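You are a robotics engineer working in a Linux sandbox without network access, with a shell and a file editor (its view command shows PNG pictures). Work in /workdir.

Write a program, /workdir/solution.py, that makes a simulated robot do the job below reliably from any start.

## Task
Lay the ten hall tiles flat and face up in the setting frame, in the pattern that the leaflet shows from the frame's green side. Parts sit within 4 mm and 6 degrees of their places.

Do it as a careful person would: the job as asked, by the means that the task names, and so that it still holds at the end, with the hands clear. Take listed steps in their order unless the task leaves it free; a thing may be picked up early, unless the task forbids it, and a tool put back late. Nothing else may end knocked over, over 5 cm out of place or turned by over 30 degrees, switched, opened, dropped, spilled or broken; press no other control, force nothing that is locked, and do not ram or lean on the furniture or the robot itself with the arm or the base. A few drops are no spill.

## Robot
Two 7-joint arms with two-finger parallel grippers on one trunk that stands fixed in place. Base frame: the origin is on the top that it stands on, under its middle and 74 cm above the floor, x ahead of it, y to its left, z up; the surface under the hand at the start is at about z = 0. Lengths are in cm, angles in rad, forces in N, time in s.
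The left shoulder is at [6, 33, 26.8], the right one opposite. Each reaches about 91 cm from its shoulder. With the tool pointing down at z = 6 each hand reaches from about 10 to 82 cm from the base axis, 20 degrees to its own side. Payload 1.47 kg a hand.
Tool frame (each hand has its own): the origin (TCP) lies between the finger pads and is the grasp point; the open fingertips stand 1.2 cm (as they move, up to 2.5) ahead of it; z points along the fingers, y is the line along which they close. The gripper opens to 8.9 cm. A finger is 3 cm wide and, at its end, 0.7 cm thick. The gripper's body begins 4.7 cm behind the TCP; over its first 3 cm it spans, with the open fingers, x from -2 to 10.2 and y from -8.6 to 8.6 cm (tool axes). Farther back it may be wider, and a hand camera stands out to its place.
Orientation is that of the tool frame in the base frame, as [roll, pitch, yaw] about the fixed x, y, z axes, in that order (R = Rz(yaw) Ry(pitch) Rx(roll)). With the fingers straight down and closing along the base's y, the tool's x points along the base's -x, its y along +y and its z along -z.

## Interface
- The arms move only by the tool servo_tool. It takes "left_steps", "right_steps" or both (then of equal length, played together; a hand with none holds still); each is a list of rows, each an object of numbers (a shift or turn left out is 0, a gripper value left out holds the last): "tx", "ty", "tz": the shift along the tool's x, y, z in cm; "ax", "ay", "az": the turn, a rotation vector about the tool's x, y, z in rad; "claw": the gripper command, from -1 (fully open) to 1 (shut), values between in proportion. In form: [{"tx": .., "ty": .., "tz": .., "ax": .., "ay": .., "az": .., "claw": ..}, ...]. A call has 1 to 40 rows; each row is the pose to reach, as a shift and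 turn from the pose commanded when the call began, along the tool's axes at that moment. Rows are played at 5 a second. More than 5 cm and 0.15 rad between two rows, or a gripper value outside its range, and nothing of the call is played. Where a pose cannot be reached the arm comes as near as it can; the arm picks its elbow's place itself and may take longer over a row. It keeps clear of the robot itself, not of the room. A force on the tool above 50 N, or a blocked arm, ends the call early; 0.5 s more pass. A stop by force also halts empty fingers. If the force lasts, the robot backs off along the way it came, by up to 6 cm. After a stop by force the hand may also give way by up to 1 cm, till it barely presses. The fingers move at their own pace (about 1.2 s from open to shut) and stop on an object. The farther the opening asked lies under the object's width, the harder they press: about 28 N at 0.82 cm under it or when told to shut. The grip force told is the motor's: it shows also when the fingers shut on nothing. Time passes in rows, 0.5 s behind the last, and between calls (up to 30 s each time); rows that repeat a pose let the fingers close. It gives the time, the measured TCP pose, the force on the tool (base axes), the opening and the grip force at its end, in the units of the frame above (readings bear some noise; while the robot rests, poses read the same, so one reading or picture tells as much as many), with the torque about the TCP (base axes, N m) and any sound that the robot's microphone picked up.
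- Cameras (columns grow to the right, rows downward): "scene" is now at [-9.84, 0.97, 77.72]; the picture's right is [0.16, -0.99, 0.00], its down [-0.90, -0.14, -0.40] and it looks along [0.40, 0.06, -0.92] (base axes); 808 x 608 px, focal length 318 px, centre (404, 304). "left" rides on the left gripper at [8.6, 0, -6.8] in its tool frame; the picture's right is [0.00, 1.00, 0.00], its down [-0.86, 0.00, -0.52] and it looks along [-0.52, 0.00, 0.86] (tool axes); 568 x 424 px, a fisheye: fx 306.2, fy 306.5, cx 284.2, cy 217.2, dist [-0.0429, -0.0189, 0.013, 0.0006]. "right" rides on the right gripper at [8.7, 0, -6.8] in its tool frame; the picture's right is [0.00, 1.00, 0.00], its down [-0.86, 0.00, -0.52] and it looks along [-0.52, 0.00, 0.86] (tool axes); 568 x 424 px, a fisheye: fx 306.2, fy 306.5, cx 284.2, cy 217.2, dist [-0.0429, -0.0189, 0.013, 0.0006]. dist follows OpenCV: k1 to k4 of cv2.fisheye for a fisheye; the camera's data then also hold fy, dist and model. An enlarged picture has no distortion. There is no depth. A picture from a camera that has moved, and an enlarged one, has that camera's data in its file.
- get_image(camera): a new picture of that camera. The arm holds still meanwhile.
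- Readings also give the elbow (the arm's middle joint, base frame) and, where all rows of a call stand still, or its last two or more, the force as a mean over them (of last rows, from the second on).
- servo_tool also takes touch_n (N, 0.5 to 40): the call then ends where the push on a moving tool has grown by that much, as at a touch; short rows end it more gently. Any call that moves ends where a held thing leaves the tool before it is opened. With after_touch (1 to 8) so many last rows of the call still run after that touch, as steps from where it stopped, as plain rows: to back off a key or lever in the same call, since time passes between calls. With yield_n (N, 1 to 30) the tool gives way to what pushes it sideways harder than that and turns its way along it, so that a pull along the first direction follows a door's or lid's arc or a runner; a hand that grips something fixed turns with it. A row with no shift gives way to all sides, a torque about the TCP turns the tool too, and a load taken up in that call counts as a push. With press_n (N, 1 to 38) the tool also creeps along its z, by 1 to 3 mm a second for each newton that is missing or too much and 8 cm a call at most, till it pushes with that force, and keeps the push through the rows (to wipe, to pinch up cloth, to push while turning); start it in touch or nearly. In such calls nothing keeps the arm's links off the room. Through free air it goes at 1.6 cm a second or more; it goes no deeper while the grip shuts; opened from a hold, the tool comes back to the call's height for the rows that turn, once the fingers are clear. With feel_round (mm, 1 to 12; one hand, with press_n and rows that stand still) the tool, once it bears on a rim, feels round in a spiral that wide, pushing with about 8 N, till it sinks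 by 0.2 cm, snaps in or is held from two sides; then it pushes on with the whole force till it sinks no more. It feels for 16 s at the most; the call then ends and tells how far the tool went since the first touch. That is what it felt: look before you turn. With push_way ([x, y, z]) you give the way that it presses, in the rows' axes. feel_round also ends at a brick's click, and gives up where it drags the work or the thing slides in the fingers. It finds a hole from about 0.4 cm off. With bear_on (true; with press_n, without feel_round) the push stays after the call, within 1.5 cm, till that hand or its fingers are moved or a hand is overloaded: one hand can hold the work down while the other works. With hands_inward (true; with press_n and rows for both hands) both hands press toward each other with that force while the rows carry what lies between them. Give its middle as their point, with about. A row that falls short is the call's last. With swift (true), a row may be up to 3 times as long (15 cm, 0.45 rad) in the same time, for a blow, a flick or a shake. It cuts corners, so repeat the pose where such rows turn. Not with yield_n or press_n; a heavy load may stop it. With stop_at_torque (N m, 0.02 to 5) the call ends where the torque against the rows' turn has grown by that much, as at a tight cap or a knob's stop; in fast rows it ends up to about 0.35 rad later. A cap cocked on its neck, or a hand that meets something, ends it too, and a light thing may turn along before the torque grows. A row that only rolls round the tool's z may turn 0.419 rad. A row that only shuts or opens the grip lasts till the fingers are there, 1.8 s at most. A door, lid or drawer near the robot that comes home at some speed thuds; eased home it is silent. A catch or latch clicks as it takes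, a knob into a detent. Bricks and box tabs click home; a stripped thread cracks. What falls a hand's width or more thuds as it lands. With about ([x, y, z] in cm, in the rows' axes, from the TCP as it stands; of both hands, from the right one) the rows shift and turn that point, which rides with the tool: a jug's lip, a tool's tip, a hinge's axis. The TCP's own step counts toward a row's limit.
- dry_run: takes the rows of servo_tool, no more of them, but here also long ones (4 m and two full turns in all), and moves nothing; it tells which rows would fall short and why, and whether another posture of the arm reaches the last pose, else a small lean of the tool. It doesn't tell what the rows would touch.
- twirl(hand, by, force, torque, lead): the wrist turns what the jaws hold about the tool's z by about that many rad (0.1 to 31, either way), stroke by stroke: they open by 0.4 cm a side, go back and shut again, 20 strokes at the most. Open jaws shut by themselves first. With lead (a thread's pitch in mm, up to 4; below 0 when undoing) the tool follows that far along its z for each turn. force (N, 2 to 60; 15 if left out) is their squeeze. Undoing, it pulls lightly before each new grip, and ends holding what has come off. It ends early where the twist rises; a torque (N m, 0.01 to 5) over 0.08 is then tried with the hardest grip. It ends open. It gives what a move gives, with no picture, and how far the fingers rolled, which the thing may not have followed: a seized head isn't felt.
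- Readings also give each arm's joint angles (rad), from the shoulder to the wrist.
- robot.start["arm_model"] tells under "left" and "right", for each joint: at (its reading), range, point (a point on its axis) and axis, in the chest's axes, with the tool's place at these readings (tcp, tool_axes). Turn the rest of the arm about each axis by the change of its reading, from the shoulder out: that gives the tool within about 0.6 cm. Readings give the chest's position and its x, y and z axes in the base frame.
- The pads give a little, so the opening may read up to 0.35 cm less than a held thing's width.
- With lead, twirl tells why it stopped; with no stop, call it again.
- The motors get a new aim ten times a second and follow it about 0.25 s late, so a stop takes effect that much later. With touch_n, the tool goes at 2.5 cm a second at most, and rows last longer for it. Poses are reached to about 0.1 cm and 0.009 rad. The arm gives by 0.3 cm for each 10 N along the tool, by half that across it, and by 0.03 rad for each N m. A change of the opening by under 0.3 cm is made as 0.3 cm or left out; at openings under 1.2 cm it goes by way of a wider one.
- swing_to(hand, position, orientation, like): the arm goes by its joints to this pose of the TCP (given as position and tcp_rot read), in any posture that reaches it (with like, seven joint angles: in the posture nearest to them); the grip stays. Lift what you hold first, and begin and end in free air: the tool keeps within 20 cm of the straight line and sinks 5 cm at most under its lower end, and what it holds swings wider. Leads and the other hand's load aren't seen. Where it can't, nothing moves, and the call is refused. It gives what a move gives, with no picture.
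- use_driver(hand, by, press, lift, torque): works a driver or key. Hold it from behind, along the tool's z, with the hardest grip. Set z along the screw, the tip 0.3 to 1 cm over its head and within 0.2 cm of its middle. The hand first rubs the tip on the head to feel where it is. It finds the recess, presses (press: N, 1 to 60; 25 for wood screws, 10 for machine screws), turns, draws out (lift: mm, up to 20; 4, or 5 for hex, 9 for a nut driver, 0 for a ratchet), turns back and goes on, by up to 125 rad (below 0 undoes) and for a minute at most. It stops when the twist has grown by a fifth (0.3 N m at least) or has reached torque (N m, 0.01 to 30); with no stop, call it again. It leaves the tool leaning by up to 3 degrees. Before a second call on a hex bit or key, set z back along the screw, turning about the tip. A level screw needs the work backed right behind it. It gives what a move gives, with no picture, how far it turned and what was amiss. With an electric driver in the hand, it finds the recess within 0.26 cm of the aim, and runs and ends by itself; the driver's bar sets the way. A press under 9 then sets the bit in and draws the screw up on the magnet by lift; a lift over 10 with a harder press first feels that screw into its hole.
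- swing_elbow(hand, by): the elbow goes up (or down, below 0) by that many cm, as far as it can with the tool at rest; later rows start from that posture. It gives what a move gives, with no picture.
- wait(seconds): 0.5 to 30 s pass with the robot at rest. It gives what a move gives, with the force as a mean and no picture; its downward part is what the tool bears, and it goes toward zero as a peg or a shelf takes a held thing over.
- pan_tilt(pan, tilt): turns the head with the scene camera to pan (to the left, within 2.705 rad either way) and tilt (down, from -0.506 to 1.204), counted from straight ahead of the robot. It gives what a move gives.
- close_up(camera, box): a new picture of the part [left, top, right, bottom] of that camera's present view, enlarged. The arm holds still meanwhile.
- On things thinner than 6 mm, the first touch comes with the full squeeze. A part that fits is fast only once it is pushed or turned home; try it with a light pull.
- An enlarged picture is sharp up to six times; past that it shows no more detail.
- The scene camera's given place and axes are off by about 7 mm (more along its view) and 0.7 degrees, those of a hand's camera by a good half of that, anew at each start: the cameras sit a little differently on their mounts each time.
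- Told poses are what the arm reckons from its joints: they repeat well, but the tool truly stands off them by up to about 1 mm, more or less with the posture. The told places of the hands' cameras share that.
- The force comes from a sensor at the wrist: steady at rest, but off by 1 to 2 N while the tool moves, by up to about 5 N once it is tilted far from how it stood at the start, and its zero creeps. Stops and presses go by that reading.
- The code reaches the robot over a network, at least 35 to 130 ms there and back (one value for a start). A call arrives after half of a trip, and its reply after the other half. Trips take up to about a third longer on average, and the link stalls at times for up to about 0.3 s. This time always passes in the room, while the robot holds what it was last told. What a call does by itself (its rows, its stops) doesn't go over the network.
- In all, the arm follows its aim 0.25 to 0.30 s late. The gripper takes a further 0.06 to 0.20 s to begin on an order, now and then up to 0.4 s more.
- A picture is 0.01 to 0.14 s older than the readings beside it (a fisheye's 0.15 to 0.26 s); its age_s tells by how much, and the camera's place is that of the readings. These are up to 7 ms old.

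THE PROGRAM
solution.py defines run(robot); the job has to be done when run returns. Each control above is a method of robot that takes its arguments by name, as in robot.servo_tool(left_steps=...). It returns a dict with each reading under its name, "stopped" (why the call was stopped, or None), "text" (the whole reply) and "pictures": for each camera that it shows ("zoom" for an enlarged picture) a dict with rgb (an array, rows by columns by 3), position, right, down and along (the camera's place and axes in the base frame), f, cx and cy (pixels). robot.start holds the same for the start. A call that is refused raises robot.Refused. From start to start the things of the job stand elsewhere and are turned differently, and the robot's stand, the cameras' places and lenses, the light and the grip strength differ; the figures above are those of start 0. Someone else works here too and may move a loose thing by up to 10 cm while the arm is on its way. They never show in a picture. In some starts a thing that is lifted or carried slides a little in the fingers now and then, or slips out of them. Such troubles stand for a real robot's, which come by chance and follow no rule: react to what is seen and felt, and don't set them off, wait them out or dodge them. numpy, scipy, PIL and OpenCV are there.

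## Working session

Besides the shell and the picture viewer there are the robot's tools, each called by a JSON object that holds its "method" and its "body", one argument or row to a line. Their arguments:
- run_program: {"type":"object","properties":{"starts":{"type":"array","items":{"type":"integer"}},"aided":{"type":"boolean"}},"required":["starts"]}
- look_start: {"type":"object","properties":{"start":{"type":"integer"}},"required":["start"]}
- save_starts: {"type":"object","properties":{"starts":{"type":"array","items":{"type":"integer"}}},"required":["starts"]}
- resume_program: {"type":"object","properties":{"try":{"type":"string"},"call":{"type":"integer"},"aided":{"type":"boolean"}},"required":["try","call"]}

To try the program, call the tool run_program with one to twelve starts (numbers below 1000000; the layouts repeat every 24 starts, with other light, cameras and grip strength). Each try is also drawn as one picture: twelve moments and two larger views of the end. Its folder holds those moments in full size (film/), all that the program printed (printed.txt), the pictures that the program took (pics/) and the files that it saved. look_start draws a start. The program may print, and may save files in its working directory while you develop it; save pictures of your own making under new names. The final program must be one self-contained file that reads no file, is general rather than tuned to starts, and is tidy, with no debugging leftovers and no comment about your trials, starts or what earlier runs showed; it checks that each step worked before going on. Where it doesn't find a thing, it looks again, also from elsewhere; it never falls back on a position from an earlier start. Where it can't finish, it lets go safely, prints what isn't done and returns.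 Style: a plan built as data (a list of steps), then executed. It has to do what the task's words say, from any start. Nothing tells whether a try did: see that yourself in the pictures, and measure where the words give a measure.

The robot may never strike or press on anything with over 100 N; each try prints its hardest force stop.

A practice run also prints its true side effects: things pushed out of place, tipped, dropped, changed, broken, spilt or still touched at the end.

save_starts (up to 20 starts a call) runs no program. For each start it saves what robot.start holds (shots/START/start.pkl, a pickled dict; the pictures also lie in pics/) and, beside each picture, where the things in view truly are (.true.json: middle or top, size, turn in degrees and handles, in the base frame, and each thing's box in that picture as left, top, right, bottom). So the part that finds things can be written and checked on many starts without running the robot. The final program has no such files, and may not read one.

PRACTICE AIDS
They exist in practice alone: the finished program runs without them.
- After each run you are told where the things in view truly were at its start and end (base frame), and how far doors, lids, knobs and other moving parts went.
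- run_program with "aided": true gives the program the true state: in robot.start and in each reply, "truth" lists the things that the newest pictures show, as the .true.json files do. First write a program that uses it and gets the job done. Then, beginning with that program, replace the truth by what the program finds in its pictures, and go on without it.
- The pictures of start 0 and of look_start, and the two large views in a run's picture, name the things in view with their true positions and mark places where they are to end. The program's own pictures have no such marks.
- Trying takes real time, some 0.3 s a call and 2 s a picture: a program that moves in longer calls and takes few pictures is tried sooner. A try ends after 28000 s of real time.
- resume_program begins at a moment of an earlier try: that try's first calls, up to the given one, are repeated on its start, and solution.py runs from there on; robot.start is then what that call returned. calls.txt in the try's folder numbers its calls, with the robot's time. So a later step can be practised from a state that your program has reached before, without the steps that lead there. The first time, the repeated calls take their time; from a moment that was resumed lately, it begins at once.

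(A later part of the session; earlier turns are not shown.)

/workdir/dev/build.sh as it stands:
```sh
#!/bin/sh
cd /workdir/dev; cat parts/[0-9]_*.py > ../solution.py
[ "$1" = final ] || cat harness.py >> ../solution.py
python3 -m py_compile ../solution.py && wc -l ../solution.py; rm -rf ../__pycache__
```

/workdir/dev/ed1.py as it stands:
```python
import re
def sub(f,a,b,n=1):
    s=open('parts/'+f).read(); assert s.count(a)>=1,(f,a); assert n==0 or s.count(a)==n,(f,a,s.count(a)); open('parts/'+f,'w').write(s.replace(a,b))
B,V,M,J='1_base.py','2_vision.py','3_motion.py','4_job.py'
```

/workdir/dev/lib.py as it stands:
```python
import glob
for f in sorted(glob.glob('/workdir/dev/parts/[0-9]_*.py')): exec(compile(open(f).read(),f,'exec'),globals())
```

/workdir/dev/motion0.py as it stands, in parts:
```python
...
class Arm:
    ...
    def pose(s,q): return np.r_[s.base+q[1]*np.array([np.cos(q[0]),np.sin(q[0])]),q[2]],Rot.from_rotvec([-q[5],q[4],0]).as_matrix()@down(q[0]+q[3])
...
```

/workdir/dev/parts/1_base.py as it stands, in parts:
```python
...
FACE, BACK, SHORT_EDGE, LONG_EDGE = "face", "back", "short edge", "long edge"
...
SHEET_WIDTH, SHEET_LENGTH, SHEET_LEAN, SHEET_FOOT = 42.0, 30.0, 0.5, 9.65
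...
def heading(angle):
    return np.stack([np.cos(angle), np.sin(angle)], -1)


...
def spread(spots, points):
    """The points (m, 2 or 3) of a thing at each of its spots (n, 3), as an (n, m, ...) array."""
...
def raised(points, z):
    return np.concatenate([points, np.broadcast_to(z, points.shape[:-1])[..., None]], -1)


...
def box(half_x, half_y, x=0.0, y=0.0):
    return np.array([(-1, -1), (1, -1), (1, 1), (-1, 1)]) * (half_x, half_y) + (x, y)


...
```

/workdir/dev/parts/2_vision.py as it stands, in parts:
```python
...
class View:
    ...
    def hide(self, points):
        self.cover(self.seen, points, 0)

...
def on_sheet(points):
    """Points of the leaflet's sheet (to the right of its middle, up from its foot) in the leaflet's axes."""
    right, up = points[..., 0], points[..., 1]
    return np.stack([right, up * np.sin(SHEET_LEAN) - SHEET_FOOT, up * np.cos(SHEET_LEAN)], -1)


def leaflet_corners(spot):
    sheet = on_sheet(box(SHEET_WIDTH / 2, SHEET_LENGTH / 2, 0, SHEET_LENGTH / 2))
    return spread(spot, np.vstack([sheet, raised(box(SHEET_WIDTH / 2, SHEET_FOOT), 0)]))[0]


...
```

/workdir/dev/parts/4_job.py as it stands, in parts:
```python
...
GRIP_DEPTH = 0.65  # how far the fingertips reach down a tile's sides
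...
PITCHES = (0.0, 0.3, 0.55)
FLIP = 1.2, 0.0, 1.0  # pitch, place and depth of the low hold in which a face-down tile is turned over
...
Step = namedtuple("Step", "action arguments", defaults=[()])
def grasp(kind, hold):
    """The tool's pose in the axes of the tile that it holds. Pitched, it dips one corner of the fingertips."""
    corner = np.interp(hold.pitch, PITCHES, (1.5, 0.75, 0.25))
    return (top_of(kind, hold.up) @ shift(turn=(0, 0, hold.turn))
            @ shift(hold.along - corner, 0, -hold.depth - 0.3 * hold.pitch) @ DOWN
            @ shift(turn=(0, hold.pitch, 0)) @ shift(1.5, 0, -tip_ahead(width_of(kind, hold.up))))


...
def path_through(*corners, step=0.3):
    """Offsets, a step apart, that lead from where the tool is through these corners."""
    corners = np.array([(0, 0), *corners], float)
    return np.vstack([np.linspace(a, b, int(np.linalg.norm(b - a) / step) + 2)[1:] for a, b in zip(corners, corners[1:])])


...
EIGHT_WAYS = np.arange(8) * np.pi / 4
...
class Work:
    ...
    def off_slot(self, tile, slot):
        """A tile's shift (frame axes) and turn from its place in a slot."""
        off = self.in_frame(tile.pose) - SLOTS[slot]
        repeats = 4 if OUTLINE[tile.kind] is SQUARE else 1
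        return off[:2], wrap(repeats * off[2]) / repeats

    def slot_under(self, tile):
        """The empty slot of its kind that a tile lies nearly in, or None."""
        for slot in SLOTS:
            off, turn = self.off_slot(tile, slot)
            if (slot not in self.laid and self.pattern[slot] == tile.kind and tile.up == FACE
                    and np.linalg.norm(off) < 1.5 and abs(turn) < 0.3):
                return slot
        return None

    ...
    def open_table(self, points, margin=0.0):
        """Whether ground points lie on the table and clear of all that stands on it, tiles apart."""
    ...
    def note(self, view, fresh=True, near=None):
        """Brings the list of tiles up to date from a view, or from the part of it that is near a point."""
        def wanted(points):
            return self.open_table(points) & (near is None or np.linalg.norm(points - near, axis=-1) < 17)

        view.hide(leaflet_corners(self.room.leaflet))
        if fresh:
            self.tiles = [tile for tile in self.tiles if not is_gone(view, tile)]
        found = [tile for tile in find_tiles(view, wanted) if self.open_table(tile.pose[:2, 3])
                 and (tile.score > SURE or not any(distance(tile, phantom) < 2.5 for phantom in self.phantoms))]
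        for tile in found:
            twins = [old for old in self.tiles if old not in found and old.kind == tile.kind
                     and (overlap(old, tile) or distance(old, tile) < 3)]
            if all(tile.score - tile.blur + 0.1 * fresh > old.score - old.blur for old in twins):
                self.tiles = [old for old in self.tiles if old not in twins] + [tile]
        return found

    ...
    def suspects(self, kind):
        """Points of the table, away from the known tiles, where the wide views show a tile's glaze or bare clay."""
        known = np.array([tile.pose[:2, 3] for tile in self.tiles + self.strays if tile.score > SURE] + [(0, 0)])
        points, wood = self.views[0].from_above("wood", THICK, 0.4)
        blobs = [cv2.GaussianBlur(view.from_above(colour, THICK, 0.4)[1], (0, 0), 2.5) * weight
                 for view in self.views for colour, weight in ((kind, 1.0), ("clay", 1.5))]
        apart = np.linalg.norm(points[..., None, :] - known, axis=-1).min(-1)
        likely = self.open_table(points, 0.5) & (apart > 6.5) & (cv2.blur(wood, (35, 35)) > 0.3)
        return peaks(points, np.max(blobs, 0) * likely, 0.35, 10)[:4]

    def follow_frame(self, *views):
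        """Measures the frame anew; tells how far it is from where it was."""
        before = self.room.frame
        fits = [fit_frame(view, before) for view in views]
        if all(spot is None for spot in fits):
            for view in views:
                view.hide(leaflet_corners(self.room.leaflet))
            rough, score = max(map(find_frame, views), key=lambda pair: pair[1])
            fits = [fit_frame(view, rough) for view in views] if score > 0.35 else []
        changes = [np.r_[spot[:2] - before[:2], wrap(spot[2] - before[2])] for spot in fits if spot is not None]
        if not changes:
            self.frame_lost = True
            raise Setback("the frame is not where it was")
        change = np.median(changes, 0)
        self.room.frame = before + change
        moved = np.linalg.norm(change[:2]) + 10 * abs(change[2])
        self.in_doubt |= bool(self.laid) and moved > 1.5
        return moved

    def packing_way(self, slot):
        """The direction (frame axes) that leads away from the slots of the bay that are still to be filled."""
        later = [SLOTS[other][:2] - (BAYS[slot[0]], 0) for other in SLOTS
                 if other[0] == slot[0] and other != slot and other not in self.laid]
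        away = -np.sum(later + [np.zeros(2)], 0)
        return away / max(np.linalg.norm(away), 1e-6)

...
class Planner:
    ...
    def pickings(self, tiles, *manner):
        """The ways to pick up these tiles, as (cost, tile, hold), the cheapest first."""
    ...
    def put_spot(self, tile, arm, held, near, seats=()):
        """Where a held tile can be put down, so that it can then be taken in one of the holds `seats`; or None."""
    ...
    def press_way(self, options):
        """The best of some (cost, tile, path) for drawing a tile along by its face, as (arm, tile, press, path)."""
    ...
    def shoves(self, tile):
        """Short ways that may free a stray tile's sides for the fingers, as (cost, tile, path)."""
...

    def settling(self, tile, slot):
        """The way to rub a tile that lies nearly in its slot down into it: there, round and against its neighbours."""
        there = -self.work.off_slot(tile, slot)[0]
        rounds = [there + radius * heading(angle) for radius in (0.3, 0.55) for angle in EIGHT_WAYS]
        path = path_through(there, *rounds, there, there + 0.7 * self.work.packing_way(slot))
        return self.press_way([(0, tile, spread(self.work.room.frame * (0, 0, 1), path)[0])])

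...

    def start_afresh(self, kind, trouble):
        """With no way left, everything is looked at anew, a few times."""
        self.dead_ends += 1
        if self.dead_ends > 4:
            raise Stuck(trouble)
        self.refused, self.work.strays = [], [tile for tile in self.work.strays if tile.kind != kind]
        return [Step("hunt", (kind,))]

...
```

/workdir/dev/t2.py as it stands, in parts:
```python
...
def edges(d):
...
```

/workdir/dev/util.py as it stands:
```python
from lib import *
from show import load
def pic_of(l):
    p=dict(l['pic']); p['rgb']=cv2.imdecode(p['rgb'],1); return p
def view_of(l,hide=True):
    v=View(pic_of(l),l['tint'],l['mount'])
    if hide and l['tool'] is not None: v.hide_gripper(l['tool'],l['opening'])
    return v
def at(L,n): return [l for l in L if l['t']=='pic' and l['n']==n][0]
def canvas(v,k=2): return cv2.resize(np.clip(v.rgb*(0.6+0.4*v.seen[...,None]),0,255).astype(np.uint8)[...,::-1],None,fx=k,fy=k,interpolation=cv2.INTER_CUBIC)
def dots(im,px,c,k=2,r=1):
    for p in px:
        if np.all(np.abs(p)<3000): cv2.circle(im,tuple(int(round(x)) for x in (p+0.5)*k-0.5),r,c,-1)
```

```bash
cd /workdir/dev; rm -rf parts_v3; cp -r parts parts_v3; cat > /tmp/e.py <<'EOF'
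exec(open('ed1.py').read())
sub(V,'''def leaflet_corners(spot):
    sheet = on_sheet(box(SHEET_WIDTH / 2, SHEET_LENGTH / 2, 0, SHEET_LENGTH / 2))
    return spread(spot, np.vstack([sheet, raised(box(SHEET_WIDTH / 2, SHEET_FOOT), 0)]))[0]
''','''def leaflet_corners(spot, half_width=SHEET_WIDTH / 2, middle=0.0):
    sheet = on_sheet(box(half_width, SHEET_LENGTH / 2, middle, SHEET_LENGTH / 2))
    return spread(spot, np.vstack([sheet, raised(box(half_width, SHEET_FOOT, middle), 0)]))[0]


def hide_leaflet(views, spot):
    """Blanks the leaflet out slice by slice, as a fisheye bends its long edges."""
    for view, middle in itertools.product(views, np.linspace(-1, 1, 10) * (SHEET_WIDTH / 2 - 3)):
        view.hide(leaflet_corners(spot, 3, middle))
''')
sub(J,'''        view.hide(leaflet_corners(self.room.leaflet))
        if fresh:''','''        hide_leaflet([view], self.room.leaflet)
        if fresh:''')
sub(J,'''            for view in views:
                view.hide(leaflet_corners(self.room.leaflet))
            rough''','''            hide_leaflet(views, self.room.leaflet)
            rough''')
sub(J,'''        for view in views:
            view.hide(leaflet_corners(leaflet))
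''','''        hide_leaflet(views, leaflet)
''')
sub(J,'''        for view in views:
            view.hide(leaflet_corners(self.room.leaflet))
        return views''','''        hide_leaflet(views, self.room.leaflet)
        return views''')
a=open('parts/'+J).read(); i=a.index('    def settling(self'); j=a.index('    def start_afresh(')
a=a[:i]+'''    def settling_steps(self, tile, most_turn):
        """Rubs a tile that lies nearly in its slot down into it: there, round and against its neighbours."""
        slot = self.work.slot_under(tile, most_turn)
        if slot is None or self.settled[slot] >= 2:
            return []
        there = -self.work.off_slot(tile, slot)[0]
        rounds = [there + radius * heading(angle) for radius in (0.3, 0.55) for angle in EIGHT_WAYS]
        path = path_through(there, *rounds, there, there + 0.7 * self.work.packing_way(slot))
        way = self.press_way([(0, tile, spread(self.work.room.frame * (0, 0, 1), path)[0])])
        if way is None:
            return []
        self.settled[slot] += 1
        return [Step("settle", (slot, *way)), Step("check_laid", (slot, way[0]))]

    def lifting_steps(self, tile):
        """Takes a stray tile up in any hold that has room, and puts it on the table."""
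        manners = [(pitch, along, depth) for pitch in PITCHES[:2] for depth in (GRIP_DEPTH, 0.4)
                   for along in (0, 1.2, -1.2, 2.4, -2.4)]
        for manner in [FLIP] * (tile.up == BACK) + manners:
            for _, _, hold in self.pickings([tile], *manner):
                held = np.linalg.inv(grasp(tile.kind, hold))
                if (spot := self.put_spot(tile, hold.arm, held, tile.pose[:2, 3])) is not None:
                    return [Step("take_stray", (tile, hold)), Step("put_down", (hold.arm, spot))]
        return []

    def stray_steps(self, tile):
        if steps := self.settling_steps(tile, 0.13) or self.lifting_steps(tile) or self.settling_steps(tile, 0.3):
            return steps
        if way := self.press_way(self.shoves(tile)):
            return [Step("shove", way)]
        return self.start_afresh(tile.kind, f"a fallen {tile.kind} tile is out of reach")

'''+a[j:]
open('parts/'+J,'w').write(a)
sub(J,'def slot_under(self, tile):','def slot_under(self, tile, most_turn):')
sub(J,'and np.linalg.norm(off) < 1.5 and abs(turn) < 0.3):','and np.linalg.norm(off) < 1.5 and abs(turn) < most_turn):')
sub(J,'''        likely = self.open_table(points, 0.5) & (apart > 6.5) & (cv2.blur(wood, (35, 35)) > 0.3)
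''','''        likely = self.open_table(points, 0.5) & (points[..., 0] > 0) & (apart > 6.5) & (cv2.blur(wood, (35, 35)) > 0.3)
''')
EOF
python3 /tmp/e.py; grep -n "leaflet_corners\|slot_under" parts/*.py; cat exp4.py; cat t25.py | head -50; cat t22.py
```

```text
parts/2_vision.py:122:def leaflet_corners(spot, half_width=SHEET_WIDTH / 2, middle=0.0):
parts/2_vision.py:130:        view.hide(leaflet_corners(spot, 3, middle))
parts/4_job.py:120:    def slot_under(self, tile, most_turn):
parts/4_job.py:136:        solids = self.solids(tile) + [leaflet_corners(self.room.leaflet)]
parts/4_job.py:379:        slot = self.work.slot_under(tile, most_turn)

# dev test: throws tiles down at random, to exercise the recoveries
_set_in = Job.set_in; _R = {}
def _dropper(self, slot, seat):
    rng = _R.setdefault('r', np.random.default_rng(int(abs(self.room.frame[0]) * 1000))); arm = seat.arm
    if _R.get('n', 0) >= 6 or slot in _R or rng.random() > 0.6: return _set_in(self, slot, seat)
    _R[slot] = 1
    for _ in range(30):
        near = self.work.on_frame(SLOTS[slot])[:2, 3] + rng.normal(0, rng.choice((1.0, 3.0, 8.0)), 2)
        lean = rng.choice((0, 0.5, 1.0)); way = rng.uniform(0, 7)
        pose = shift(*near, 0) @ shift(turn=(*lean * heading(way), 0)) @ shift(turn=(0, 0, rng.normal(0, 0.4))) @ shift(*-arm.aim[:3, 3]) @ arm.aim
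        pose = lifted(pose, 5 + rng.uniform(0, 3) - corners_of(Tile(arm.load.kind, pose @ arm.load.held))[:, 2].min())
        if arm.margins(np.array([pose]))[0][0] > 3 and arm.suits([pose])[0] and (rows := arm.route(pose)) is not None: break
    else: return _set_in(self, slot, seat)
    _R['n'] = _R.get('n', 0) + 1
    if arm.follow(rows): arm.grip(arm.load.width + 1.5); arm.follow(arm.line(lifted(arm.aim, 2))); arm.grip(arm.load.width - 1.0)
    raise Setback('xxx DROPPED')
Job.set_in = _dropper
# stray fits against truth on logged find_near views
from util import *
import glob,sys,time
from multiprocessing import Pool
def cases(pat):
    for d in sorted(glob.glob('/workdir/runs/%s_start*'%pat)):
        r,s=d.split('/')[-1].split('_start')
        try: L=load(f'{int(r)}/{s}')
        except Exception: continue
        for i,l in enumerate(L):
            if l['t']=='step' and l['ctx'][-1].startswith('find_near'):
                pics=[]
                for m in L[i+1:]:
                    if m['ctx'][:len(l['ctx'])]!=l['ctx'] or m['t']=='step' and m['ctx']==l['ctx']: break
                    if m['t']=='pic' and m['ctx']==l['ctx']: pics.append(m)
                if len(pics)>=2 and not any(c.startswith('hunt') for c in l['ctx']) : yield f'{int(r)}/{s}',l['ctx'][-1],pics[-3:],L[-1]['pattern']
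def one(c):
    tag,ctx,pics,pattern=c; kind=ctx.split()[1]; near=np.array(eval(ctx[ctx.index("["):ctx.index("]")+1])); l=pics[-1]
    w=Work(); w.room.frame=l['frame']; w.room.leaflet=l['leaflet']; w.laid=l['laid']; w.pattern=pattern; w.tiles=[Tile(*t) for t in l['tiles']]
    views=[view_of(p) for p in pics]
    for v in views: v.hide(leaflet_corners(l['leaflet']))
    known=w.laid_tiles()+w.tiles; t0=time.time(); relief=Relief(w.solids(),near)
    fits=[fit_stray(views,kind,up,known,near,relief) for up in (FACE,BACK,LONG_EDGE,SHORT_EDGE)[:3+(OUTLINE[kind] is MITRED)]]
    b=max(fits,key=lambda t:t.score-0.05*(t.up!=FACE)); c=carry(b.pose,np.array([0,0,-0.8]))
    T=[t for p in pics for t in p['truth'] or [] if t['name'].startswith(kind) and not any(np.linalg.norm(k.pose[:2,3]-t['centre'][:2])<1.5 and k.kind==kind for k in known)]
    t=min(T,key=lambda t:np.linalg.norm(np.array(t['centre'])-c)) if T else None
    s='%s:%d %s %s %s tilt %.0f'%(tag,l['n'],kind,[float(round(f.score,2)) for f in fits],b.up,np.degrees(np.arccos(np.clip(b.pose[2,2],-1,1))))
    if t: s+=' | true tilt %.0f z %.1f err %s yaw %.0f'%(t['tilt'],t['centre'][2],(c-t['centre']).round(1),(np.degrees(spot_of(b.pose)[2])-t['yaw']+45)%90-45)
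    return s+' %.0fs'%(time.time()-t0)
if __name__=='__main__':
    print('\n'.join(Pool(2).map(one,list(cases(sys.argv[1])),1)))
# survey against truth (last survey before the first take)
from util import *
import glob,sys
from multiprocessing import Pool
def one(d):
    r,s=d.split('/')[-1].split('_start'); L=load(f'{int(r)}/{s}')
    first=[i for i,l in enumerate(L) if l['t']=='step' and l['ctx'][-1].startswith(('take','drag','try_reach'))][0]
    pics=[l for l in L[:first] if l['t']=='pic']; truth={}
    for l in pics:
        for t in l['truth'] or []:
            if 'tile' in t['name'].split()[-1:]: truth[tuple(t['centre'])]=t
    views=[view_of(l) for l in pics[-3:]]
    w=Work(); w.bases=[np.array([6,33.]),np.array([6,-33.])]; room=w.room; w.views=views
    leaflet=next(x for x in map(find_leaflet,views) if x is not None)
    for v in views: v.hide(leaflet_corners(leaflet))
    room.leaflet,room.table=leaflet,find_table(views,leaflet)
    room.tub=next((x for x in (find_tub(v,room.table) for v in views) if x is not None),None)
    room.frame,_=max(map(find_frame,views),key=lambda p:p[1])
    for v in views: w.note(v,fresh=False)
    out=[]; used=set()
    for t in truth.values():
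        c=[x for x in w.tiles if t['name'].startswith(x.kind) and np.linalg.norm(x.pose[:2,3]-t['centre'][:2])<3]
        if not c: out.append('MISS %s %s'%(t['name'][:5],t['centre'][:2])); continue
        x=c[0]; used.add(x); per=360 if OUTLINE[x.kind] is MITRED else 90; dy=(np.degrees(spot_of(x.pose)[2])-t['yaw']+per/2)%per-per/2; e=np.linalg.norm(x.pose[:2,3]-t['centre'][:2])
        if e>1.3 or abs(dy)>12 or x.score<0.72: out.append('off %s %.1f %d s%.2f %s'%(x.kind,e,dy,x.score,t['centre'][:2]))
    out+=['FALSE %s %s %.2f'%(x.kind,x.pose[:2,3].round(),x.score) for x in w.tiles if x not in used and x.score>0.62]
    return f'{r}/{s} '+'; '.join(out) if out else ''
if __name__=='__main__':
    print('\n'.join(x for x in Pool(2).map(one,sorted(glob.glob('/workdir/runs/%s_start*'%(sys.argv[1] if len(sys.argv)>1 else '01[256]')))) if x))
```

```bash
cd /workdir/dev; sed -i 's/for v in views: v.hide(leaflet_corners(leaflet))/hide_leaflet(views,leaflet)/' t22.py; sed -i "s/for v in views: v.hide(leaflet_corners(l\['leaflet'\]))/hide_leaflet(views,l['leaflet'])/" t25.py; ./build.sh; head -20 util.py; time python3 t22.py '01[256]'; cat harness.py
```

```text
2075 ../solution.py
from lib import *
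from show import load
def pic_of(l):
    p=dict(l['pic']); p['rgb']=cv2.imdecode(p['rgb'],1); return p
def view_of(l,hide=True):
    v=View(pic_of(l),l['tint'],l['mount'])
    if hide and l['tool'] is not None: v.hide_gripper(l['tool'],l['opening'])
    return v
def at(L,n): return [l for l in L if l['t']=='pic' and l['n']==n][0]
def canvas(v,k=2): return cv2.resize(np.clip(v.rgb*(0.6+0.4*v.seen[...,None]),0,255).astype(np.uint8)[...,::-1],None,fx=k,fy=k,interpolation=cv2.INTER_CUBIC)
def dots(im,px,c,k=2,r=1):
    for p in px:
        if np.all(np.abs(p)<3000): cv2.circle(im,tuple(int(round(x)) for x in (p+0.5)*k-0.5),r,c,-1)
012/13 off black 0.5 -1 s0.71 [56.8, -37.9]; off black 1.0 4 s0.64 [18.0, 30.6]
012/7 off black 0.9 -1 s0.69 [15.9, -44.1]; off black 1.1 0 s0.69 [37.1, 44.9]
016/11 off black 0.3 1 s0.70 [57.5, -56.9]
016/17 off red 0.8 2 s0.71 [47.4, -25.2]
016/22 off black 0.0 0 s0.64 [12.6, 54.7]
016/3 off black 0.5 0 s0.60 [8.2, -52.6]; off black 0.2 0 s0.68 [31.1, -64.1]
016/9 off black 0.5 0 s0.71 [75.2, 42.6]


# ============================================================ DEV HARNESS (not part of the final file)
import pickle, traceback, time
_run = run
LOG = []
class _Spy:
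    def __init__(s, robot): s._r = robot; s.start = robot.start; s.Refused = robot.Refused; s.last = dict(robot.start); s.n = 0; s.dry = 0; s.truth = robot.start.get('truth')
    def __getattr__(s, name):
        f = getattr(s._r, name)
        def call(**k):
            r = f(**k); s.n += 1
            if name == 'dry_run':
                s.dry += 1
                if not r['text'].startswith('every row'): LOG.append(dict(t='dry', n=s.n, text=r['text'][:400], ctx=tuple(CTX)))
            elif r.get('pictures'):
                for c, p in r['pictures'].items():
                    q = dict(p); q['rgb'] = cv2.imencode('.png', p['rgb'])[1]
                    j = JOB[0]; a = {x.name: x for x in j.arms}.get(c)
                    LOG.append(dict(t='pic', n=s.n, cam=c, pic=q, ctx=tuple(CTX), truth=r.get('truth'), frame=j.room.frame, laid=dict(j.work.laid), leaflet=j.room.leaflet, tiles=[(t.kind, t.pose, t.score) for t in j.work.tiles],
                                    tool=a and a.tool, opening=a and a.opening, mount=a.mount if a else j.scene_mount, tint=a.tint if a else j.scene_tint,
                                    held=a and a.load and a.load.held, load=a and a.load and a.load.kind))
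            else:
                s.last.update(r)
                LOG.append(dict(t='move', n=s.n, ctx=tuple(CTX), touch=k.get('touch_n'), rows=len(k.get('left_steps') or k.get('right_steps') or []), arm='left' if 'left_steps' in k else 'right',
                                call=name, r={a: b for a, b in r.items() if a not in ('pictures', 'text', 'arm_model', 'truth')}, text=r['text'].split('clock')[0][:300]))
            return r
        return call
CTX = []; JOB = []
def _short(x):
    if isinstance(x, Arm): return x.name[0]
    if isinstance(x, Hold): return '%s/%d/%.1f' % (x.arm.name[0], round(np.degrees(x.turn)), x.pitch)
    if isinstance(x, Tile): return '%s(%.1f,%.1f,%.1f t%.0f %s s%.2f)' % (x.kind, *x.pose[:3, 3], np.degrees(np.arccos(min(1, x.pose[2, 2]))), x.up, x.score)
    if isinstance(x, np.ndarray): return str(x.round(1).tolist()) if x.size < 4 else 'T'
    if isinstance(x, tuple): return '-'.join(map(str, x))
    return type(x).__name__ if not isinstance(x, (str, int, float)) else str(x)
def _trace(cls, name):
    f = getattr(cls, name)
    if isinstance(vars(cls)[name], staticmethod): f = (lambda h: lambda self, *a, **k: h(*a, **k))(f)
    def g(self, *a, **k):
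        if cls is Job and not JOB: JOB.append(self)
        CTX.append(name + ' ' + ' '.join(map(_short, a)))
        LOG.append(dict(t='step', n=self.robot.n, ctx=tuple(CTX)))
        try: return f(self, *a, **k)
        except (Setback, Stuck) as e:
            if not hasattr(e, 'seen'): e.seen = 1; LOG.append(dict(t='err', n=self.robot.n, ctx=tuple(CTX), text=str(e)))
            raise
        finally: CTX.pop()
    setattr(cls, name, g)
for _n in vars(Job).copy():
    if _n in 'leave_start survey read_leaflet hunt calibrate try_reach take take_stray put_down drag set_in check_laid get_clear park inspect find_near shove settle give_up'.split(): _trace(Job, _n)
_print = print
def print(*a): LOG.append(dict(t='say', n=JOB[0].robot.n, ctx=tuple(CTX), text=' '.join(map(str, a))))
def _note(name):
    f = getattr(Load, name)
    def g(self, view, tool):
        before = self.held; r = f(self, view, tool)
        LOG.append(dict(t='load', n=JOB[0].robot.n, ctx=tuple(CTX), what=name, before=before, held=self.held, tool=tool, kind=self.kind, ok=r)); return r
    setattr(Load, name, g)
_note('learn'); _note('track')
def _verdict(truth):
    if not any('frame' in t['name'] for t in truth or []): return 'NO TRUTH'
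    f = [t for t in truth if 'frame' in t['name']][0]; out = []; ok = 0
    want = dict(zip(SLOTS, 'black black red cream cream cream cream blue black black'.split()))
    best = None
    for flip in (0, 180):
        F = np.linalg.inv(pose_at((*f['centre'][:2], np.radians(f['yaw'] + flip)))); errs = []
        for slot, spot in SLOTS.items():
            c = [(np.linalg.norm(carry(F, np.array(t['centre']))[:2] - spot[:2]), t) for t in truth if t['name'].startswith(want[slot])]
            d, t = min(c, key=lambda p: p[0]) if c else (9, None)
            errs.append((d, t and abs((t['yaw'] - f['yaw'] + 45) % 90 - 45), t and t['tilt'], t and t['centre'][2]))
        if best is None or sum(e[0] for e in errs) < sum(e[0] for e in best): best = errs
    good = [e for e in best if e[0] < 0.4 and e[1] < 6 and e[2] < 2 and e[3] < 2.8]
    return 'GOOD %d worst %.2f %s' % (len(good), max([e[0] for e in good] + [0]), max([e[1] for e in good] + [0]))
def run(robot):
    spy = _Spy(robot); t0 = time.process_time()
    try: _run(spy)
    except Exception: _print(traceback.format_exc()[-900:])
    j = JOB[0]
    LOG.append(dict(t='end', n=spy.n, ctx=(), frame=j.room.frame, laid=j.work.laid, pattern=j.work.pattern))
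    pickle.dump(LOG, open('log.pkl', 'wb'))
    if spy.truth: _print(_verdict(robot.get_image(camera='scene')['truth']), end=' ')
    _print('laid', len(j.work.laid), 'dry', spy.dry, 'cpu %.0f' % (time.process_time() - t0), 'setbacks', sum(l['t'] == 'err' for l in LOG), [l['text'] for l in LOG if l['t'] == 'say' and l['text'].startswith(('Stopped', 'Not'))])
real	1m38.155s
user	2m48.704s
sys	0m2.461s
```

{"method": "run_program", "body": {
  "starts": [96,97,98,99,100,101,102,103,104,105,106,107]
}}

```text
start 96: the program ran to its end; ended at 542 s after 389 calls; force stops 0; side effects: none; picture: runs/021_start96/film.png
truly, at the start (base frame, cm): tile setting frame middle [33.8, 0.6, 1.3], turned -89.0 degrees; red flower tile middle [41.4, -28.7, 0.8], turned -85.0 degrees; black mitred tile middle [13.2, 7.5, 0.8], turned -152.0 degrees; black mitred tile middle [21.2, -35.3, 0.8], turned 54.0 degrees; cream mitred tile middle [32.6, -20.1, 0.8], turned 150.0 degrees; cream mitred tile middle [31.0, 43.2, 0.8], turned 141.0 degrees; blue flower tile middle [19.6, 45.9, 0.8], turned -165.0 degrees; cream mitred tile middle [8.6, 24.3, 0.8], turned 173.0 degrees; cream mitred tile middle [14.2, -4.8, 0.8], turned 154.0 degrees; black mitred tile middle [36.0, 24.3, 0.8], turned 32.0 degrees; black mitred tile middle [13.7, -21.2, 0.8], turned 132.0 degrees; hall tile leaflet middle [62.0, -2.2, 13.3], turned -95.0 degrees
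truly, at the end (base frame, cm): tile setting frame middle [33.8, 0.6, 1.3], turned -89.0 degrees; red flower tile middle [33.8, 6.1, 2.7], turned 91.0 degrees; black mitred tile middle [33.8, 9.9, 2.7], turned -179.0 degrees; black mitred tile middle [34.1, -8.7, 2.7], turned 2.0 degrees; cream mitred tile middle [33.9, 2.2, 2.7], turned 1.0 degrees; cream mitred tile middle [33.8, -1.0, 2.7], turned -178.0 degrees; blue flower tile middle [33.9, -4.8, 2.7], turned 91.0 degrees; cream mitred tile middle [37.8, -4.7, 2.7], turned 91.0 degrees; cream mitred tile middle [30.0, 5.9, 2.7], turned -89.0 degrees; black mitred tile middle [37.6, 6.0, 2.7], turned 91.0 degrees; black mitred tile middle [30.2, -5.1, 2.7], turned -89.0 degrees
laid 10 dry 54 cpu 25 setbacks 0 []

start 97: the program ran to its end; ended at 496 s after 356 calls; force stops 0; side effects: none; picture: runs/021_start97/film.png
truly, at the start (base frame, cm): tile setting frame middle [34.4, 21.6, 1.3], turned -6.0 degrees; red flower tile middle [19.7, 1.5, 0.8], turned -98.0 degrees; black mitred tile middle [26.0, 50.8, 0.8], turned -117.0 degrees; black mitred tile middle [23.5, -20.8, 0.8], turned 178.0 degrees; cream mitred tile middle [47.2, -0.2, 0.8], turned 84.0 degrees; cream mitred tile middle [19.3, 62.3, 0.8], turned 17.0 degrees; blue flower tile middle [32.6, 62.1, 0.8], turned 108.0 degrees; cream mitred tile middle [55.9, 59.6, 0.8], turned -115.0 degrees; cream mitred tile middle [36.7, 3.5, 0.8], turned 179.0 degrees; black mitred tile middle [38.7, 43.9, 0.8], turned -121.0 degrees; black mitred tile middle [31.9, -4.5, 0.8], turned -179.0 degrees; hall tile leaflet middle [64.8, 24.3, 13.3], turned -100.0 degrees
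truly, at the end (base frame, cm): tile setting frame middle [34.4, 21.6, 1.3], turned -6.0 degrees; red flower tile middle [28.9, 22.3, 2.7], turned 174.0 degrees; black mitred tile middle [43.7, 20.6, 2.7], turned 84.0 degrees; black mitred tile middle [39.5, 17.2, 2.7], turned -6.0 degrees; cream mitred tile middle [40.1, 24.8, 2.7], turned 174.0 degrees; cream mitred tile middle [28.7, 18.4, 2.7], turned -6.0 degrees; blue flower tile middle [39.9, 21.1, 2.7], turned 84.0 degrees; cream mitred tile middle [36.0, 21.5, 2.7], turned -96.0 degrees; cream mitred tile middle [32.9, 21.9, 2.7], turned 84.0 degrees; black mitred tile middle [25.1, 22.6, 2.7], turned -96.0 degrees; black mitred tile middle [29.5, 26.0, 2.7], turned 174.0 degrees
laid 10 dry 49 cpu 24 setbacks 1 []

start 98: the program ran to its end; ended at 533 s after 390 calls; force stops 0; side effects: none; picture: runs/021_start98/film.png
truly, at the start (base frame, cm): tile setting frame middle [35.9, -9.8, 1.3], turned -89.0 degrees; red flower tile middle [32.6, -41.8, 0.8], turned -39.0 degrees; black mitred tile middle [22.0, 34.0, 0.8], turned 174.0 degrees; black mitred tile middle [29.1, -49.9, 0.8], turned 20.0 degrees; cream mitred tile middle [18.5, -16.4, 0.8], turned 169.0 degrees; cream mitred tile middle [30.5, 25.9, 0.8], turned 6.0 degrees; blue flower tile middle [7.3, 10.5, 0.8], turned -170.0 degrees; cream mitred tile middle [19.6, 6.0, 0.8], turned -117.0 degrees; cream mitred tile middle [23.2, -32.4, 0.8], turned 110.0 degrees; black mitred tile middle [33.4, 11.2, 0.8], turned -26.0 degrees; black mitred tile middle [45.6, -42.4, 0.8], turned 132.0 degrees; hall tile leaflet middle [60.1, -9.6, 13.3], turned -88.0 degrees
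truly, at the end (base frame, cm): tile setting frame middle [35.9, -9.8, 1.3], turned -89.0 degrees; red flower tile middle [35.8, -4.3, 2.7], turned -180.0 degrees; black mitred tile middle [32.3, -15.3, 2.7], turned -90.0 degrees; black mitred tile middle [39.7, -4.1, 2.7], turned 91.0 degrees; cream mitred tile middle [36.1, -8.1, 2.7], turned 2.0 degrees; cream mitred tile middle [36.1, -11.3, 2.7], turned -179.0 degrees; blue flower tile middle [36.1, -15.1, 2.7], turned 90.0 degrees; cream mitred tile middle [32.0, -4.5, 2.7], turned -89.0 degrees; cream mitred tile middle [40.0, -15.0, 2.7], turned 91.0 degrees; black mitred tile middle [35.8, -0.5, 2.7], turned -179.0 degrees; black mitred tile middle [36.3, -18.9, 2.7], turned 0.0 degrees
laid 10 dry 57 cpu 33 setbacks 1 []

start 99: the program ran to its end; ended at 604 s after 425 calls; force stops 0; side effects: none; picture: runs/021_start99/film.png
truly, at the start (base frame, cm): tile setting frame middle [30.1, -37.9, 1.3], turned 175.0 degrees; red flower tile middle [38.8, -58.7, 0.8], turned -166.0 degrees; black mitred tile middle [30.5, -12.8, 0.8], turned 18.0 degrees; black mitred tile middle [8.2, -52.6, 0.8], turned 60.0 degrees; cream mitred tile middle [27.9, -81.7, 0.8], turned -175.0 degrees; cream mitred tile middle [51.4, 7.4, 0.8], turned 143.0 degrees; blue flower tile middle [38.7, -4.4, 0.8], turned 76.0 degrees; cream mitred tile middle [5.6, -18.3, 0.8], turned -107.0 degrees; cream mitred tile middle [13.5, -67.1, 0.8], turned 110.0 degrees; black mitred tile middle [27.7, 3.9, 0.8], turned 105.0 degrees; black mitred tile middle [31.1, -64.1, 0.8], turned -103.0 degrees; hall tile leaflet middle [58.4, -35.4, 13.3], turned -93.0 degrees
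truly, at the end (base frame, cm): tile setting frame middle [30.1, -37.9, 1.3], turned 175.0 degrees; red flower tile middle [35.6, -38.5, 2.7], turned 85.0 degrees; black mitred tile middle [39.4, -38.8, 2.7], turned 85.0 degrees; black mitred tile middle [25.3, -33.7, 2.7], turned 175.0 degrees; cream mitred tile middle [36.0, -34.6, 2.7], turned 175.0 degrees; cream mitred tile middle [28.7, -37.9, 2.7], turned 85.0 degrees; blue flower tile middle [24.9, -37.6, 2.7], turned 85.0 degrees; cream mitred tile middle [24.6, -41.4, 2.7], turned -5.0 degrees; cream mitred tile middle [31.8, -38.2, 2.7], turned -95.0 degrees; black mitred tile middle [21.0, -37.4, 2.7], turned -96.0 degrees; black mitred tile middle [35.4, -42.3, 2.7], turned -5.0 degrees
laid 10 dry 63 cpu 37 setbacks 2 []

start 100: the program ran to its end; ended at 622 s after 454 calls; force stops 0; side effects: none; picture: runs/021_start100/film.png
truly, at the start (base frame, cm): tile setting frame middle [33.1, 5.3, 1.3], turned -88.0 degrees; red flower tile middle [20.1, -19.0, 0.8], turned -99.0 degrees; black mitred tile middle [13.8, 6.4, 0.8], turned 63.0 degrees; black mitred tile middle [41.3, -16.5, 0.8], turned 153.0 degrees; cream mitred tile middle [44.3, -33.5, 0.8], turned 0.0 degrees; cream mitred tile middle [45.2, 32.3, 0.8], turned -106.0 degrees; blue flower tile middle [14.9, 20.8, 0.8], turned 58.0 degrees; cream mitred tile middle [19.8, 38.1, 0.8], turned 83.0 degrees; cream mitred tile middle [26.6, -35.3, 0.8], turned 56.0 degrees; black mitred tile middle [13.6, -9.9, 0.8], turned 152.0 degrees; black mitred tile middle [41.3, -45.0, 0.8], turned 36.0 degrees; hall tile leaflet middle [59.9, -8.9, 13.3], turned -86.0 degrees
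truly, at the end (base frame, cm): tile setting frame middle [33.1, 5.3, 1.3], turned -88.0 degrees; red flower tile middle [33.1, 10.9, 2.7], turned 2.0 degrees; black mitred tile middle [36.8, 10.9, 2.7], turned 92.0 degrees; black mitred tile middle [32.8, 14.6, 2.7], turned -178.0 degrees; cream mitred tile middle [29.1, 10.7, 2.7], turned -87.0 degrees; cream mitred tile middle [33.1, 7.0, 2.7], turned 2.0 degrees; blue flower tile middle [33.4, -0.1, 2.7], turned -89.0 degrees; cream mitred tile middle [37.1, 0.2, 2.7], turned 92.0 degrees; cream mitred tile middle [33.2, 3.8, 2.7], turned -178.0 degrees; black mitred tile middle [33.4, -4.0, 2.7], turned 2.0 degrees; black mitred tile middle [29.5, -0.1, 2.7], turned -89.0 degrees
laid 10 dry 84 cpu 42 setbacks 2 []

start 101: the program ran to its end; ended at 585 s after 418 calls; force stops 0; side effects: none; picture: runs/021_start101/film.png
truly, at the start (base frame, cm): tile setting frame middle [29.4, 20.9, 1.3], turned -98.0 degrees; red flower tile middle [29.5, 0.7, 0.8], turned -179.0 degrees; black mitred tile middle [44.3, 23.9, 0.8], turned 90.0 degrees; black mitred tile middle [39.4, -4.6, 0.8], turned -63.0 degrees; cream mitred tile middle [24.4, -25.9, 0.8], turned 4.0 degrees; cream mitred tile middle [48.9, 41.7, 0.8], turned 7.0 degrees; blue flower tile middle [27.2, 48.7, 0.8], turned -99.0 degrees; cream mitred tile middle [20.7, 68.9, 0.8], turned -56.0 degrees; cream mitred tile middle [50.5, -16.0, 0.8], turned 39.0 degrees; black mitred tile middle [12.6, 44.9, 0.8], turned -125.0 degrees; black mitred tile middle [14.7, -5.3, 0.8], turned -15.0 degrees; hall tile leaflet middle [60.1, 14.7, 13.3], turned -99.0 degrees
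truly, at the end (base frame, cm): tile setting frame middle [29.4, 20.9, 1.3], turned -98.0 degrees; red flower tile middle [30.3, 26.4, 2.7], turned -98.0 degrees; black mitred tile middle [30.8, 30.2, 2.7], turned 172.0 degrees; black mitred tile middle [28.4, 11.8, 2.7], turned -8.0 degrees; cream mitred tile middle [26.5, 26.8, 2.7], turned -98.0 degrees; cream mitred tile middle [29.8, 22.6, 2.7], turned -8.0 degrees; blue flower tile middle [28.7, 15.6, 2.7], turned 172.0 degrees; cream mitred tile middle [32.6, 15.1, 2.7], turned 82.0 degrees; cream mitred tile middle [29.4, 19.4, 2.7], turned 172.0 degrees; black mitred tile middle [25.0, 16.3, 2.7], turned -97.0 degrees; black mitred tile middle [34.1, 26.0, 2.7], turned 82.0 degrees
laid 10 dry 65 cpu 34 setbacks 2 []

start 102: the program ran to its end; ended at 560 s after 396 calls; force stops 1, the hardest at 50 N; side effects: none; picture: runs/021_start102/film.png
truly, at the start (base frame, cm): tile setting frame middle [35.4, -10.2, 1.3], turned -96.0 degrees; red flower tile middle [12.6, -13.0, 0.8], turned -105.0 degrees; black mitred tile middle [22.8, 30.7, 0.8], turned -159.0 degrees; black mitred tile middle [36.2, -53.2, 0.8], turned 51.0 degrees; cream mitred tile middle [21.8, -35.3, 0.8], turned 106.0 degrees; cream mitred tile middle [37.2, 11.4, 0.8], turned 130.0 degrees; blue flower tile middle [38.5, 25.1, 0.8], turned 41.0 degrees; cream mitred tile middle [15.0, 0.2, 0.8], turned -23.0 degrees; cream mitred tile middle [52.8, -44.2, 0.8], turned 151.0 degrees; black mitred tile middle [13.1, 15.3, 0.8], turned 148.0 degrees; black mitred tile middle [44.1, -33.2, 0.8], turned -73.0 degrees; hall tile leaflet middle [59.9, -5.3, 13.3], turned -90.0 degrees
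truly, at the end (base frame, cm): tile setting frame middle [35.4, -10.2, 1.3], turned -96.0 degrees; red flower tile middle [35.9, -4.7, 2.7], turned -97.0 degrees; black mitred tile middle [31.2, -15.1, 2.7], turned -95.0 degrees; black mitred tile middle [39.8, -5.0, 2.7], turned 84.0 degrees; cream mitred tile middle [38.8, -15.9, 2.7], turned 84.0 degrees; cream mitred tile middle [35.6, -8.6, 2.7], turned -6.0 degrees; blue flower tile middle [35.0, -15.5, 2.7], turned -6.0 degrees; cream mitred tile middle [35.3, -11.6, 2.7], turned 174.0 degrees; cream mitred tile middle [32.1, -4.3, 2.7], turned -96.0 degrees; black mitred tile middle [34.7, -19.3, 2.7], turned -6.0 degrees; black mitred tile middle [36.4, -0.9, 2.7], turned 174.0 degrees
laid 10 dry 60 cpu 26 setbacks 2 []

start 103: the program ran to its end; ended at 557 s after 408 calls; force stops 0; side effects: none; picture: runs/021_start103/film.png
truly, at the start (base frame, cm): tile setting frame middle [26.1, -3.3, 1.3], turned 1.0 degrees; red flower tile middle [56.0, -31.1, 0.8], turned -105.0 degrees; black mitred tile middle [40.5, 13.1, 0.8], turned 170.0 degrees; black mitred tile middle [15.9, -44.1, 0.8], turned 123.0 degrees; cream mitred tile middle [42.0, -19.6, 0.8], turned -132.0 degrees; cream mitred tile middle [13.9, 15.2, 0.8], turned 57.0 degrees; blue flower tile middle [28.0, 30.5, 0.8], turned -62.0 degrees; cream mitred tile middle [46.0, 39.1, 0.8], turned 96.0 degrees; cream mitred tile middle [7.5, -20.2, 0.8], turned -66.0 degrees; black mitred tile middle [37.1, 44.9, 0.8], turned 30.0 degrees; black mitred tile middle [39.9, -36.8, 0.8], turned -167.0 degrees; hall tile leaflet middle [59.9, 9.8, 13.3], turned -91.0 degrees
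truly, at the end (base frame, cm): tile setting frame middle [26.1, -3.3, 1.3], turned 1.0 degrees; red flower tile middle [20.7, -3.3, 2.7], turned -178.0 degrees; black mitred tile middle [20.3, 0.5, 2.7], turned -179.0 degrees; black mitred tile middle [31.5, -6.8, 2.7], turned 2.0 degrees; cream mitred tile middle [20.7, -7.1, 2.7], turned 2.0 degrees; cream mitred tile middle [24.5, -3.2, 2.7], turned 92.0 degrees; blue flower tile middle [31.5, -3.0, 2.7], turned 2.0 degrees; cream mitred tile middle [27.6, -3.1, 2.7], turned -89.0 degrees; cream mitred tile middle [31.3, 0.8, 2.7], turned -178.0 degrees; black mitred tile middle [35.2, -2.8, 2.7], turned 91.0 degrees; black mitred tile middle [16.8, -3.5, 2.7], turned -89.0 degrees
laid 10 dry 60 cpu 35 setbacks 1 []

start 104: the program ran to its end; ended at 591 s after 437 calls; force stops 0; side effects: none; picture: runs/021_start104/film.png
truly, at the start (base frame, cm): tile setting frame middle [34.4, -7.6, 1.3], turned 106.0 degrees; red flower tile middle [29.5, -29.0, 0.8], turned 76.0 degrees; black mitred tile middle [12.3, -0.5, 0.8], turned 133.0 degrees; black mitred tile middle [43.8, -45.2, 0.8], turned 52.0 degrees; cream mitred tile middle [19.9, -46.9, 0.8], turned -9.0 degrees; cream mitred tile middle [44.8, 23.7, 0.8], turned -22.0 degrees; blue flower tile middle [19.8, 33.1, 0.8], turned -72.0 degrees; cream mitred tile middle [18.5, 16.2, 0.8], turned 106.0 degrees; cream mitred tile middle [17.5, -26.9, 0.8], turned -86.0 degrees; black mitred tile middle [5.5, 17.9, 0.8], turned -11.0 degrees; black mitred tile middle [30.2, -45.0, 0.8], turned -56.0 degrees; hall tile leaflet middle [61.8, -8.6, 13.3], turned -95.0 degrees
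truly, at the end (base frame, cm): tile setting frame middle [34.4, -7.6, 1.3], turned 106.0 degrees; red flower tile middle [35.9, -12.9, 2.7], turned 16.0 degrees; black mitred tile middle [31.8, 1.1, 2.7], turned -163.0 degrees; black mitred tile middle [32.2, -13.9, 2.7], turned -73.0 degrees; cream mitred tile middle [33.8, -6.3, 2.7], turned 16.0 degrees; cream mitred tile middle [34.7, -9.2, 2.7], turned -164.0 degrees; blue flower tile middle [32.9, -2.6, 2.7], turned -164.0 degrees; cream mitred tile middle [39.5, -11.7, 2.7], turned 107.0 degrees; cream mitred tile middle [29.1, -3.7, 2.7], turned -74.0 degrees; black mitred tile middle [36.6, -1.6, 2.7], turned 107.0 degrees; black mitred tile middle [37.2, -16.5, 2.7], turned 17.0 degrees
laid 10 dry 77 cpu 26 setbacks 2 []

start 105: the program ran to its end; ended at 585 s after 401 calls; force stops 0; side effects: none; picture: runs/021_start105/film.png
truly, at the start (base frame, cm): tile setting frame middle [42.4, 25.1, 1.3], turned -68.0 degrees; red flower tile middle [17.5, 20.4, 0.8], turned 55.0 degrees; black mitred tile middle [75.2, 42.6, 0.8], turned 106.0 degrees; black mitred tile middle [11.5, 2.0, 0.8], turned -151.0 degrees; cream mitred tile middle [14.2, -6.0, 0.8], turned -119.0 degrees; cream mitred tile middle [50.9, 53.2, 0.8], turned 29.0 degrees; blue flower tile middle [51.2, 64.6, 0.8], turned -161.0 degrees; cream mitred tile middle [70.8, 32.3, 0.8], turned -47.0 degrees; cream mitred tile middle [27.2, -15.7, 0.8], turned 76.0 degrees; black mitred tile middle [59.9, 42.8, 0.8], turned -120.0 degrees; black mitred tile middle [6.7, 11.2, 0.8], turned 57.0 degrees; hall tile leaflet middle [57.2, -1.4, 13.3], turned -133.0 degrees
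truly, at the end (base frame, cm): tile setting frame middle [42.4, 25.1, 1.3], turned -68.0 degrees; red flower tile middle [40.3, 30.2, 2.7], turned -68.0 degrees; black mitred tile middle [38.9, 33.7, 2.7], turned -157.0 degrees; black mitred tile middle [40.8, 18.8, 2.7], turned -68.0 degrees; cream mitred tile middle [42.9, 23.8, 2.7], turned -158.0 degrees; cream mitred tile middle [42.0, 26.6, 2.7], turned 23.0 degrees; blue flower tile middle [44.4, 20.3, 2.7], turned 22.0 degrees; cream mitred tile middle [48.0, 21.8, 2.7], turned 112.0 degrees; cream mitred tile middle [36.8, 28.8, 2.7], turned -68.0 degrees; black mitred tile middle [43.9, 31.7, 2.7], turned 113.0 degrees; black mitred tile middle [46.0, 16.8, 2.7], turned 22.0 degrees
laid 10 dry 60 cpu 37 setbacks 1 []

start 106: the program ran to its end; ended at 554 s after 383 calls; force stops 0; side effects: none; picture: runs/021_start106/film.png
truly, at the start (base frame, cm): tile setting frame middle [32.6, 23.8, 1.3], turned -95.0 degrees; red flower tile middle [51.9, -6.5, 0.8], turned 60.0 degrees; black mitred tile middle [32.7, 66.3, 0.8], turned -79.0 degrees; black mitred tile middle [12.5, 6.8, 0.8], turned 66.0 degrees; cream mitred tile middle [45.7, 2.7, 0.8], turned 166.0 degrees; cream mitred tile middle [15.0, 62.6, 0.8], turned -20.0 degrees; blue flower tile middle [42.7, 62.5, 0.8], turned 165.0 degrees; cream mitred tile middle [23.5, 45.9, 0.8], turned -43.0 degrees; cream mitred tile middle [26.0, -13.4, 0.8], turned 92.0 degrees; black mitred tile middle [52.1, 28.6, 0.8], turned 102.0 degrees; black mitred tile middle [33.7, -19.7, 0.8], turned 67.0 degrees; hall tile leaflet middle [67.2, 26.2, 13.3], turned -93.0 degrees
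truly, at the end (base frame, cm): tile setting frame middle [32.7, 23.8, 1.3], turned -95.0 degrees; red flower tile middle [33.2, 29.2, 2.7], turned -96.0 degrees; black mitred tile middle [32.1, 14.6, 2.7], turned -6.0 degrees; black mitred tile middle [37.1, 28.9, 2.7], turned 85.0 degrees; cream mitred tile middle [29.4, 29.6, 2.7], turned -95.0 degrees; cream mitred tile middle [36.1, 18.1, 2.7], turned 85.0 degrees; blue flower tile middle [32.4, 18.5, 2.7], turned 85.0 degrees; cream mitred tile middle [33.0, 25.4, 2.7], turned -5.0 degrees; cream mitred tile middle [32.7, 22.3, 2.7], turned 175.0 degrees; black mitred tile middle [28.4, 18.7, 2.7], turned -95.0 degrees; black mitred tile middle [33.7, 33.1, 2.7], turned 175.0 degrees
laid 10 dry 57 cpu 42 setbacks 2 []

start 107: the program ran to its end; ended at 488 s after 355 calls; force stops 0; side effects: none; picture: runs/021_start107/film.png
truly, at the start (base frame, cm): tile setting frame middle [40.8, -13.1, 1.3], turned -45.0 degrees; red flower tile middle [47.2, -52.2, 0.8], turned -152.0 degrees; black mitred tile middle [29.6, -25.5, 0.8], turned 3.0 degrees; black mitred tile middle [52.9, -38.6, 0.8], turned -107.0 degrees; cream mitred tile middle [31.4, -43.3, 0.8], turned -143.0 degrees; cream mitred tile middle [26.4, 4.6, 0.8], turned 154.0 degrees; blue flower tile middle [33.0, 19.4, 0.8], turned 87.0 degrees; cream mitred tile middle [15.9, -19.1, 0.8], turned -166.0 degrees; cream mitred tile middle [76.3, -30.2, 0.8], turned 128.0 degrees; black mitred tile middle [1.4, -13.8, 0.8], turned -126.0 degrees; black mitred tile middle [57.5, -56.9, 0.8], turned 72.0 degrees; hall tile leaflet middle [61.1, 0.8, 13.3], turned -37.0 degrees
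truly, at the end (base frame, cm): tile setting frame middle [40.8, -13.1, 1.3], turned -45.0 degrees; red flower tile middle [37.0, -9.1, 2.7], turned -46.0 degrees; black mitred tile middle [39.7, -6.3, 2.7], turned 135.0 degrees; black mitred tile middle [34.2, -6.5, 2.7], turned -135.0 degrees; cream mitred tile middle [34.3, -12.0, 2.7], turned -45.0 degrees; cream mitred tile middle [39.8, -11.7, 2.7], turned 45.0 degrees; blue flower tile middle [44.6, -16.8, 2.7], turned -45.0 degrees; cream mitred tile middle [47.4, -14.0, 2.7], turned 135.0 degrees; cream mitred tile middle [42.0, -14.1, 2.7], turned -135.0 degrees; black mitred tile middle [47.5, -19.4, 2.7], turned 45.0 degrees; black mitred tile middle [42.1, -19.7, 2.7], turned -45.0 degrees
laid 10 dry 52 cpu 23 setbacks 1 []
```

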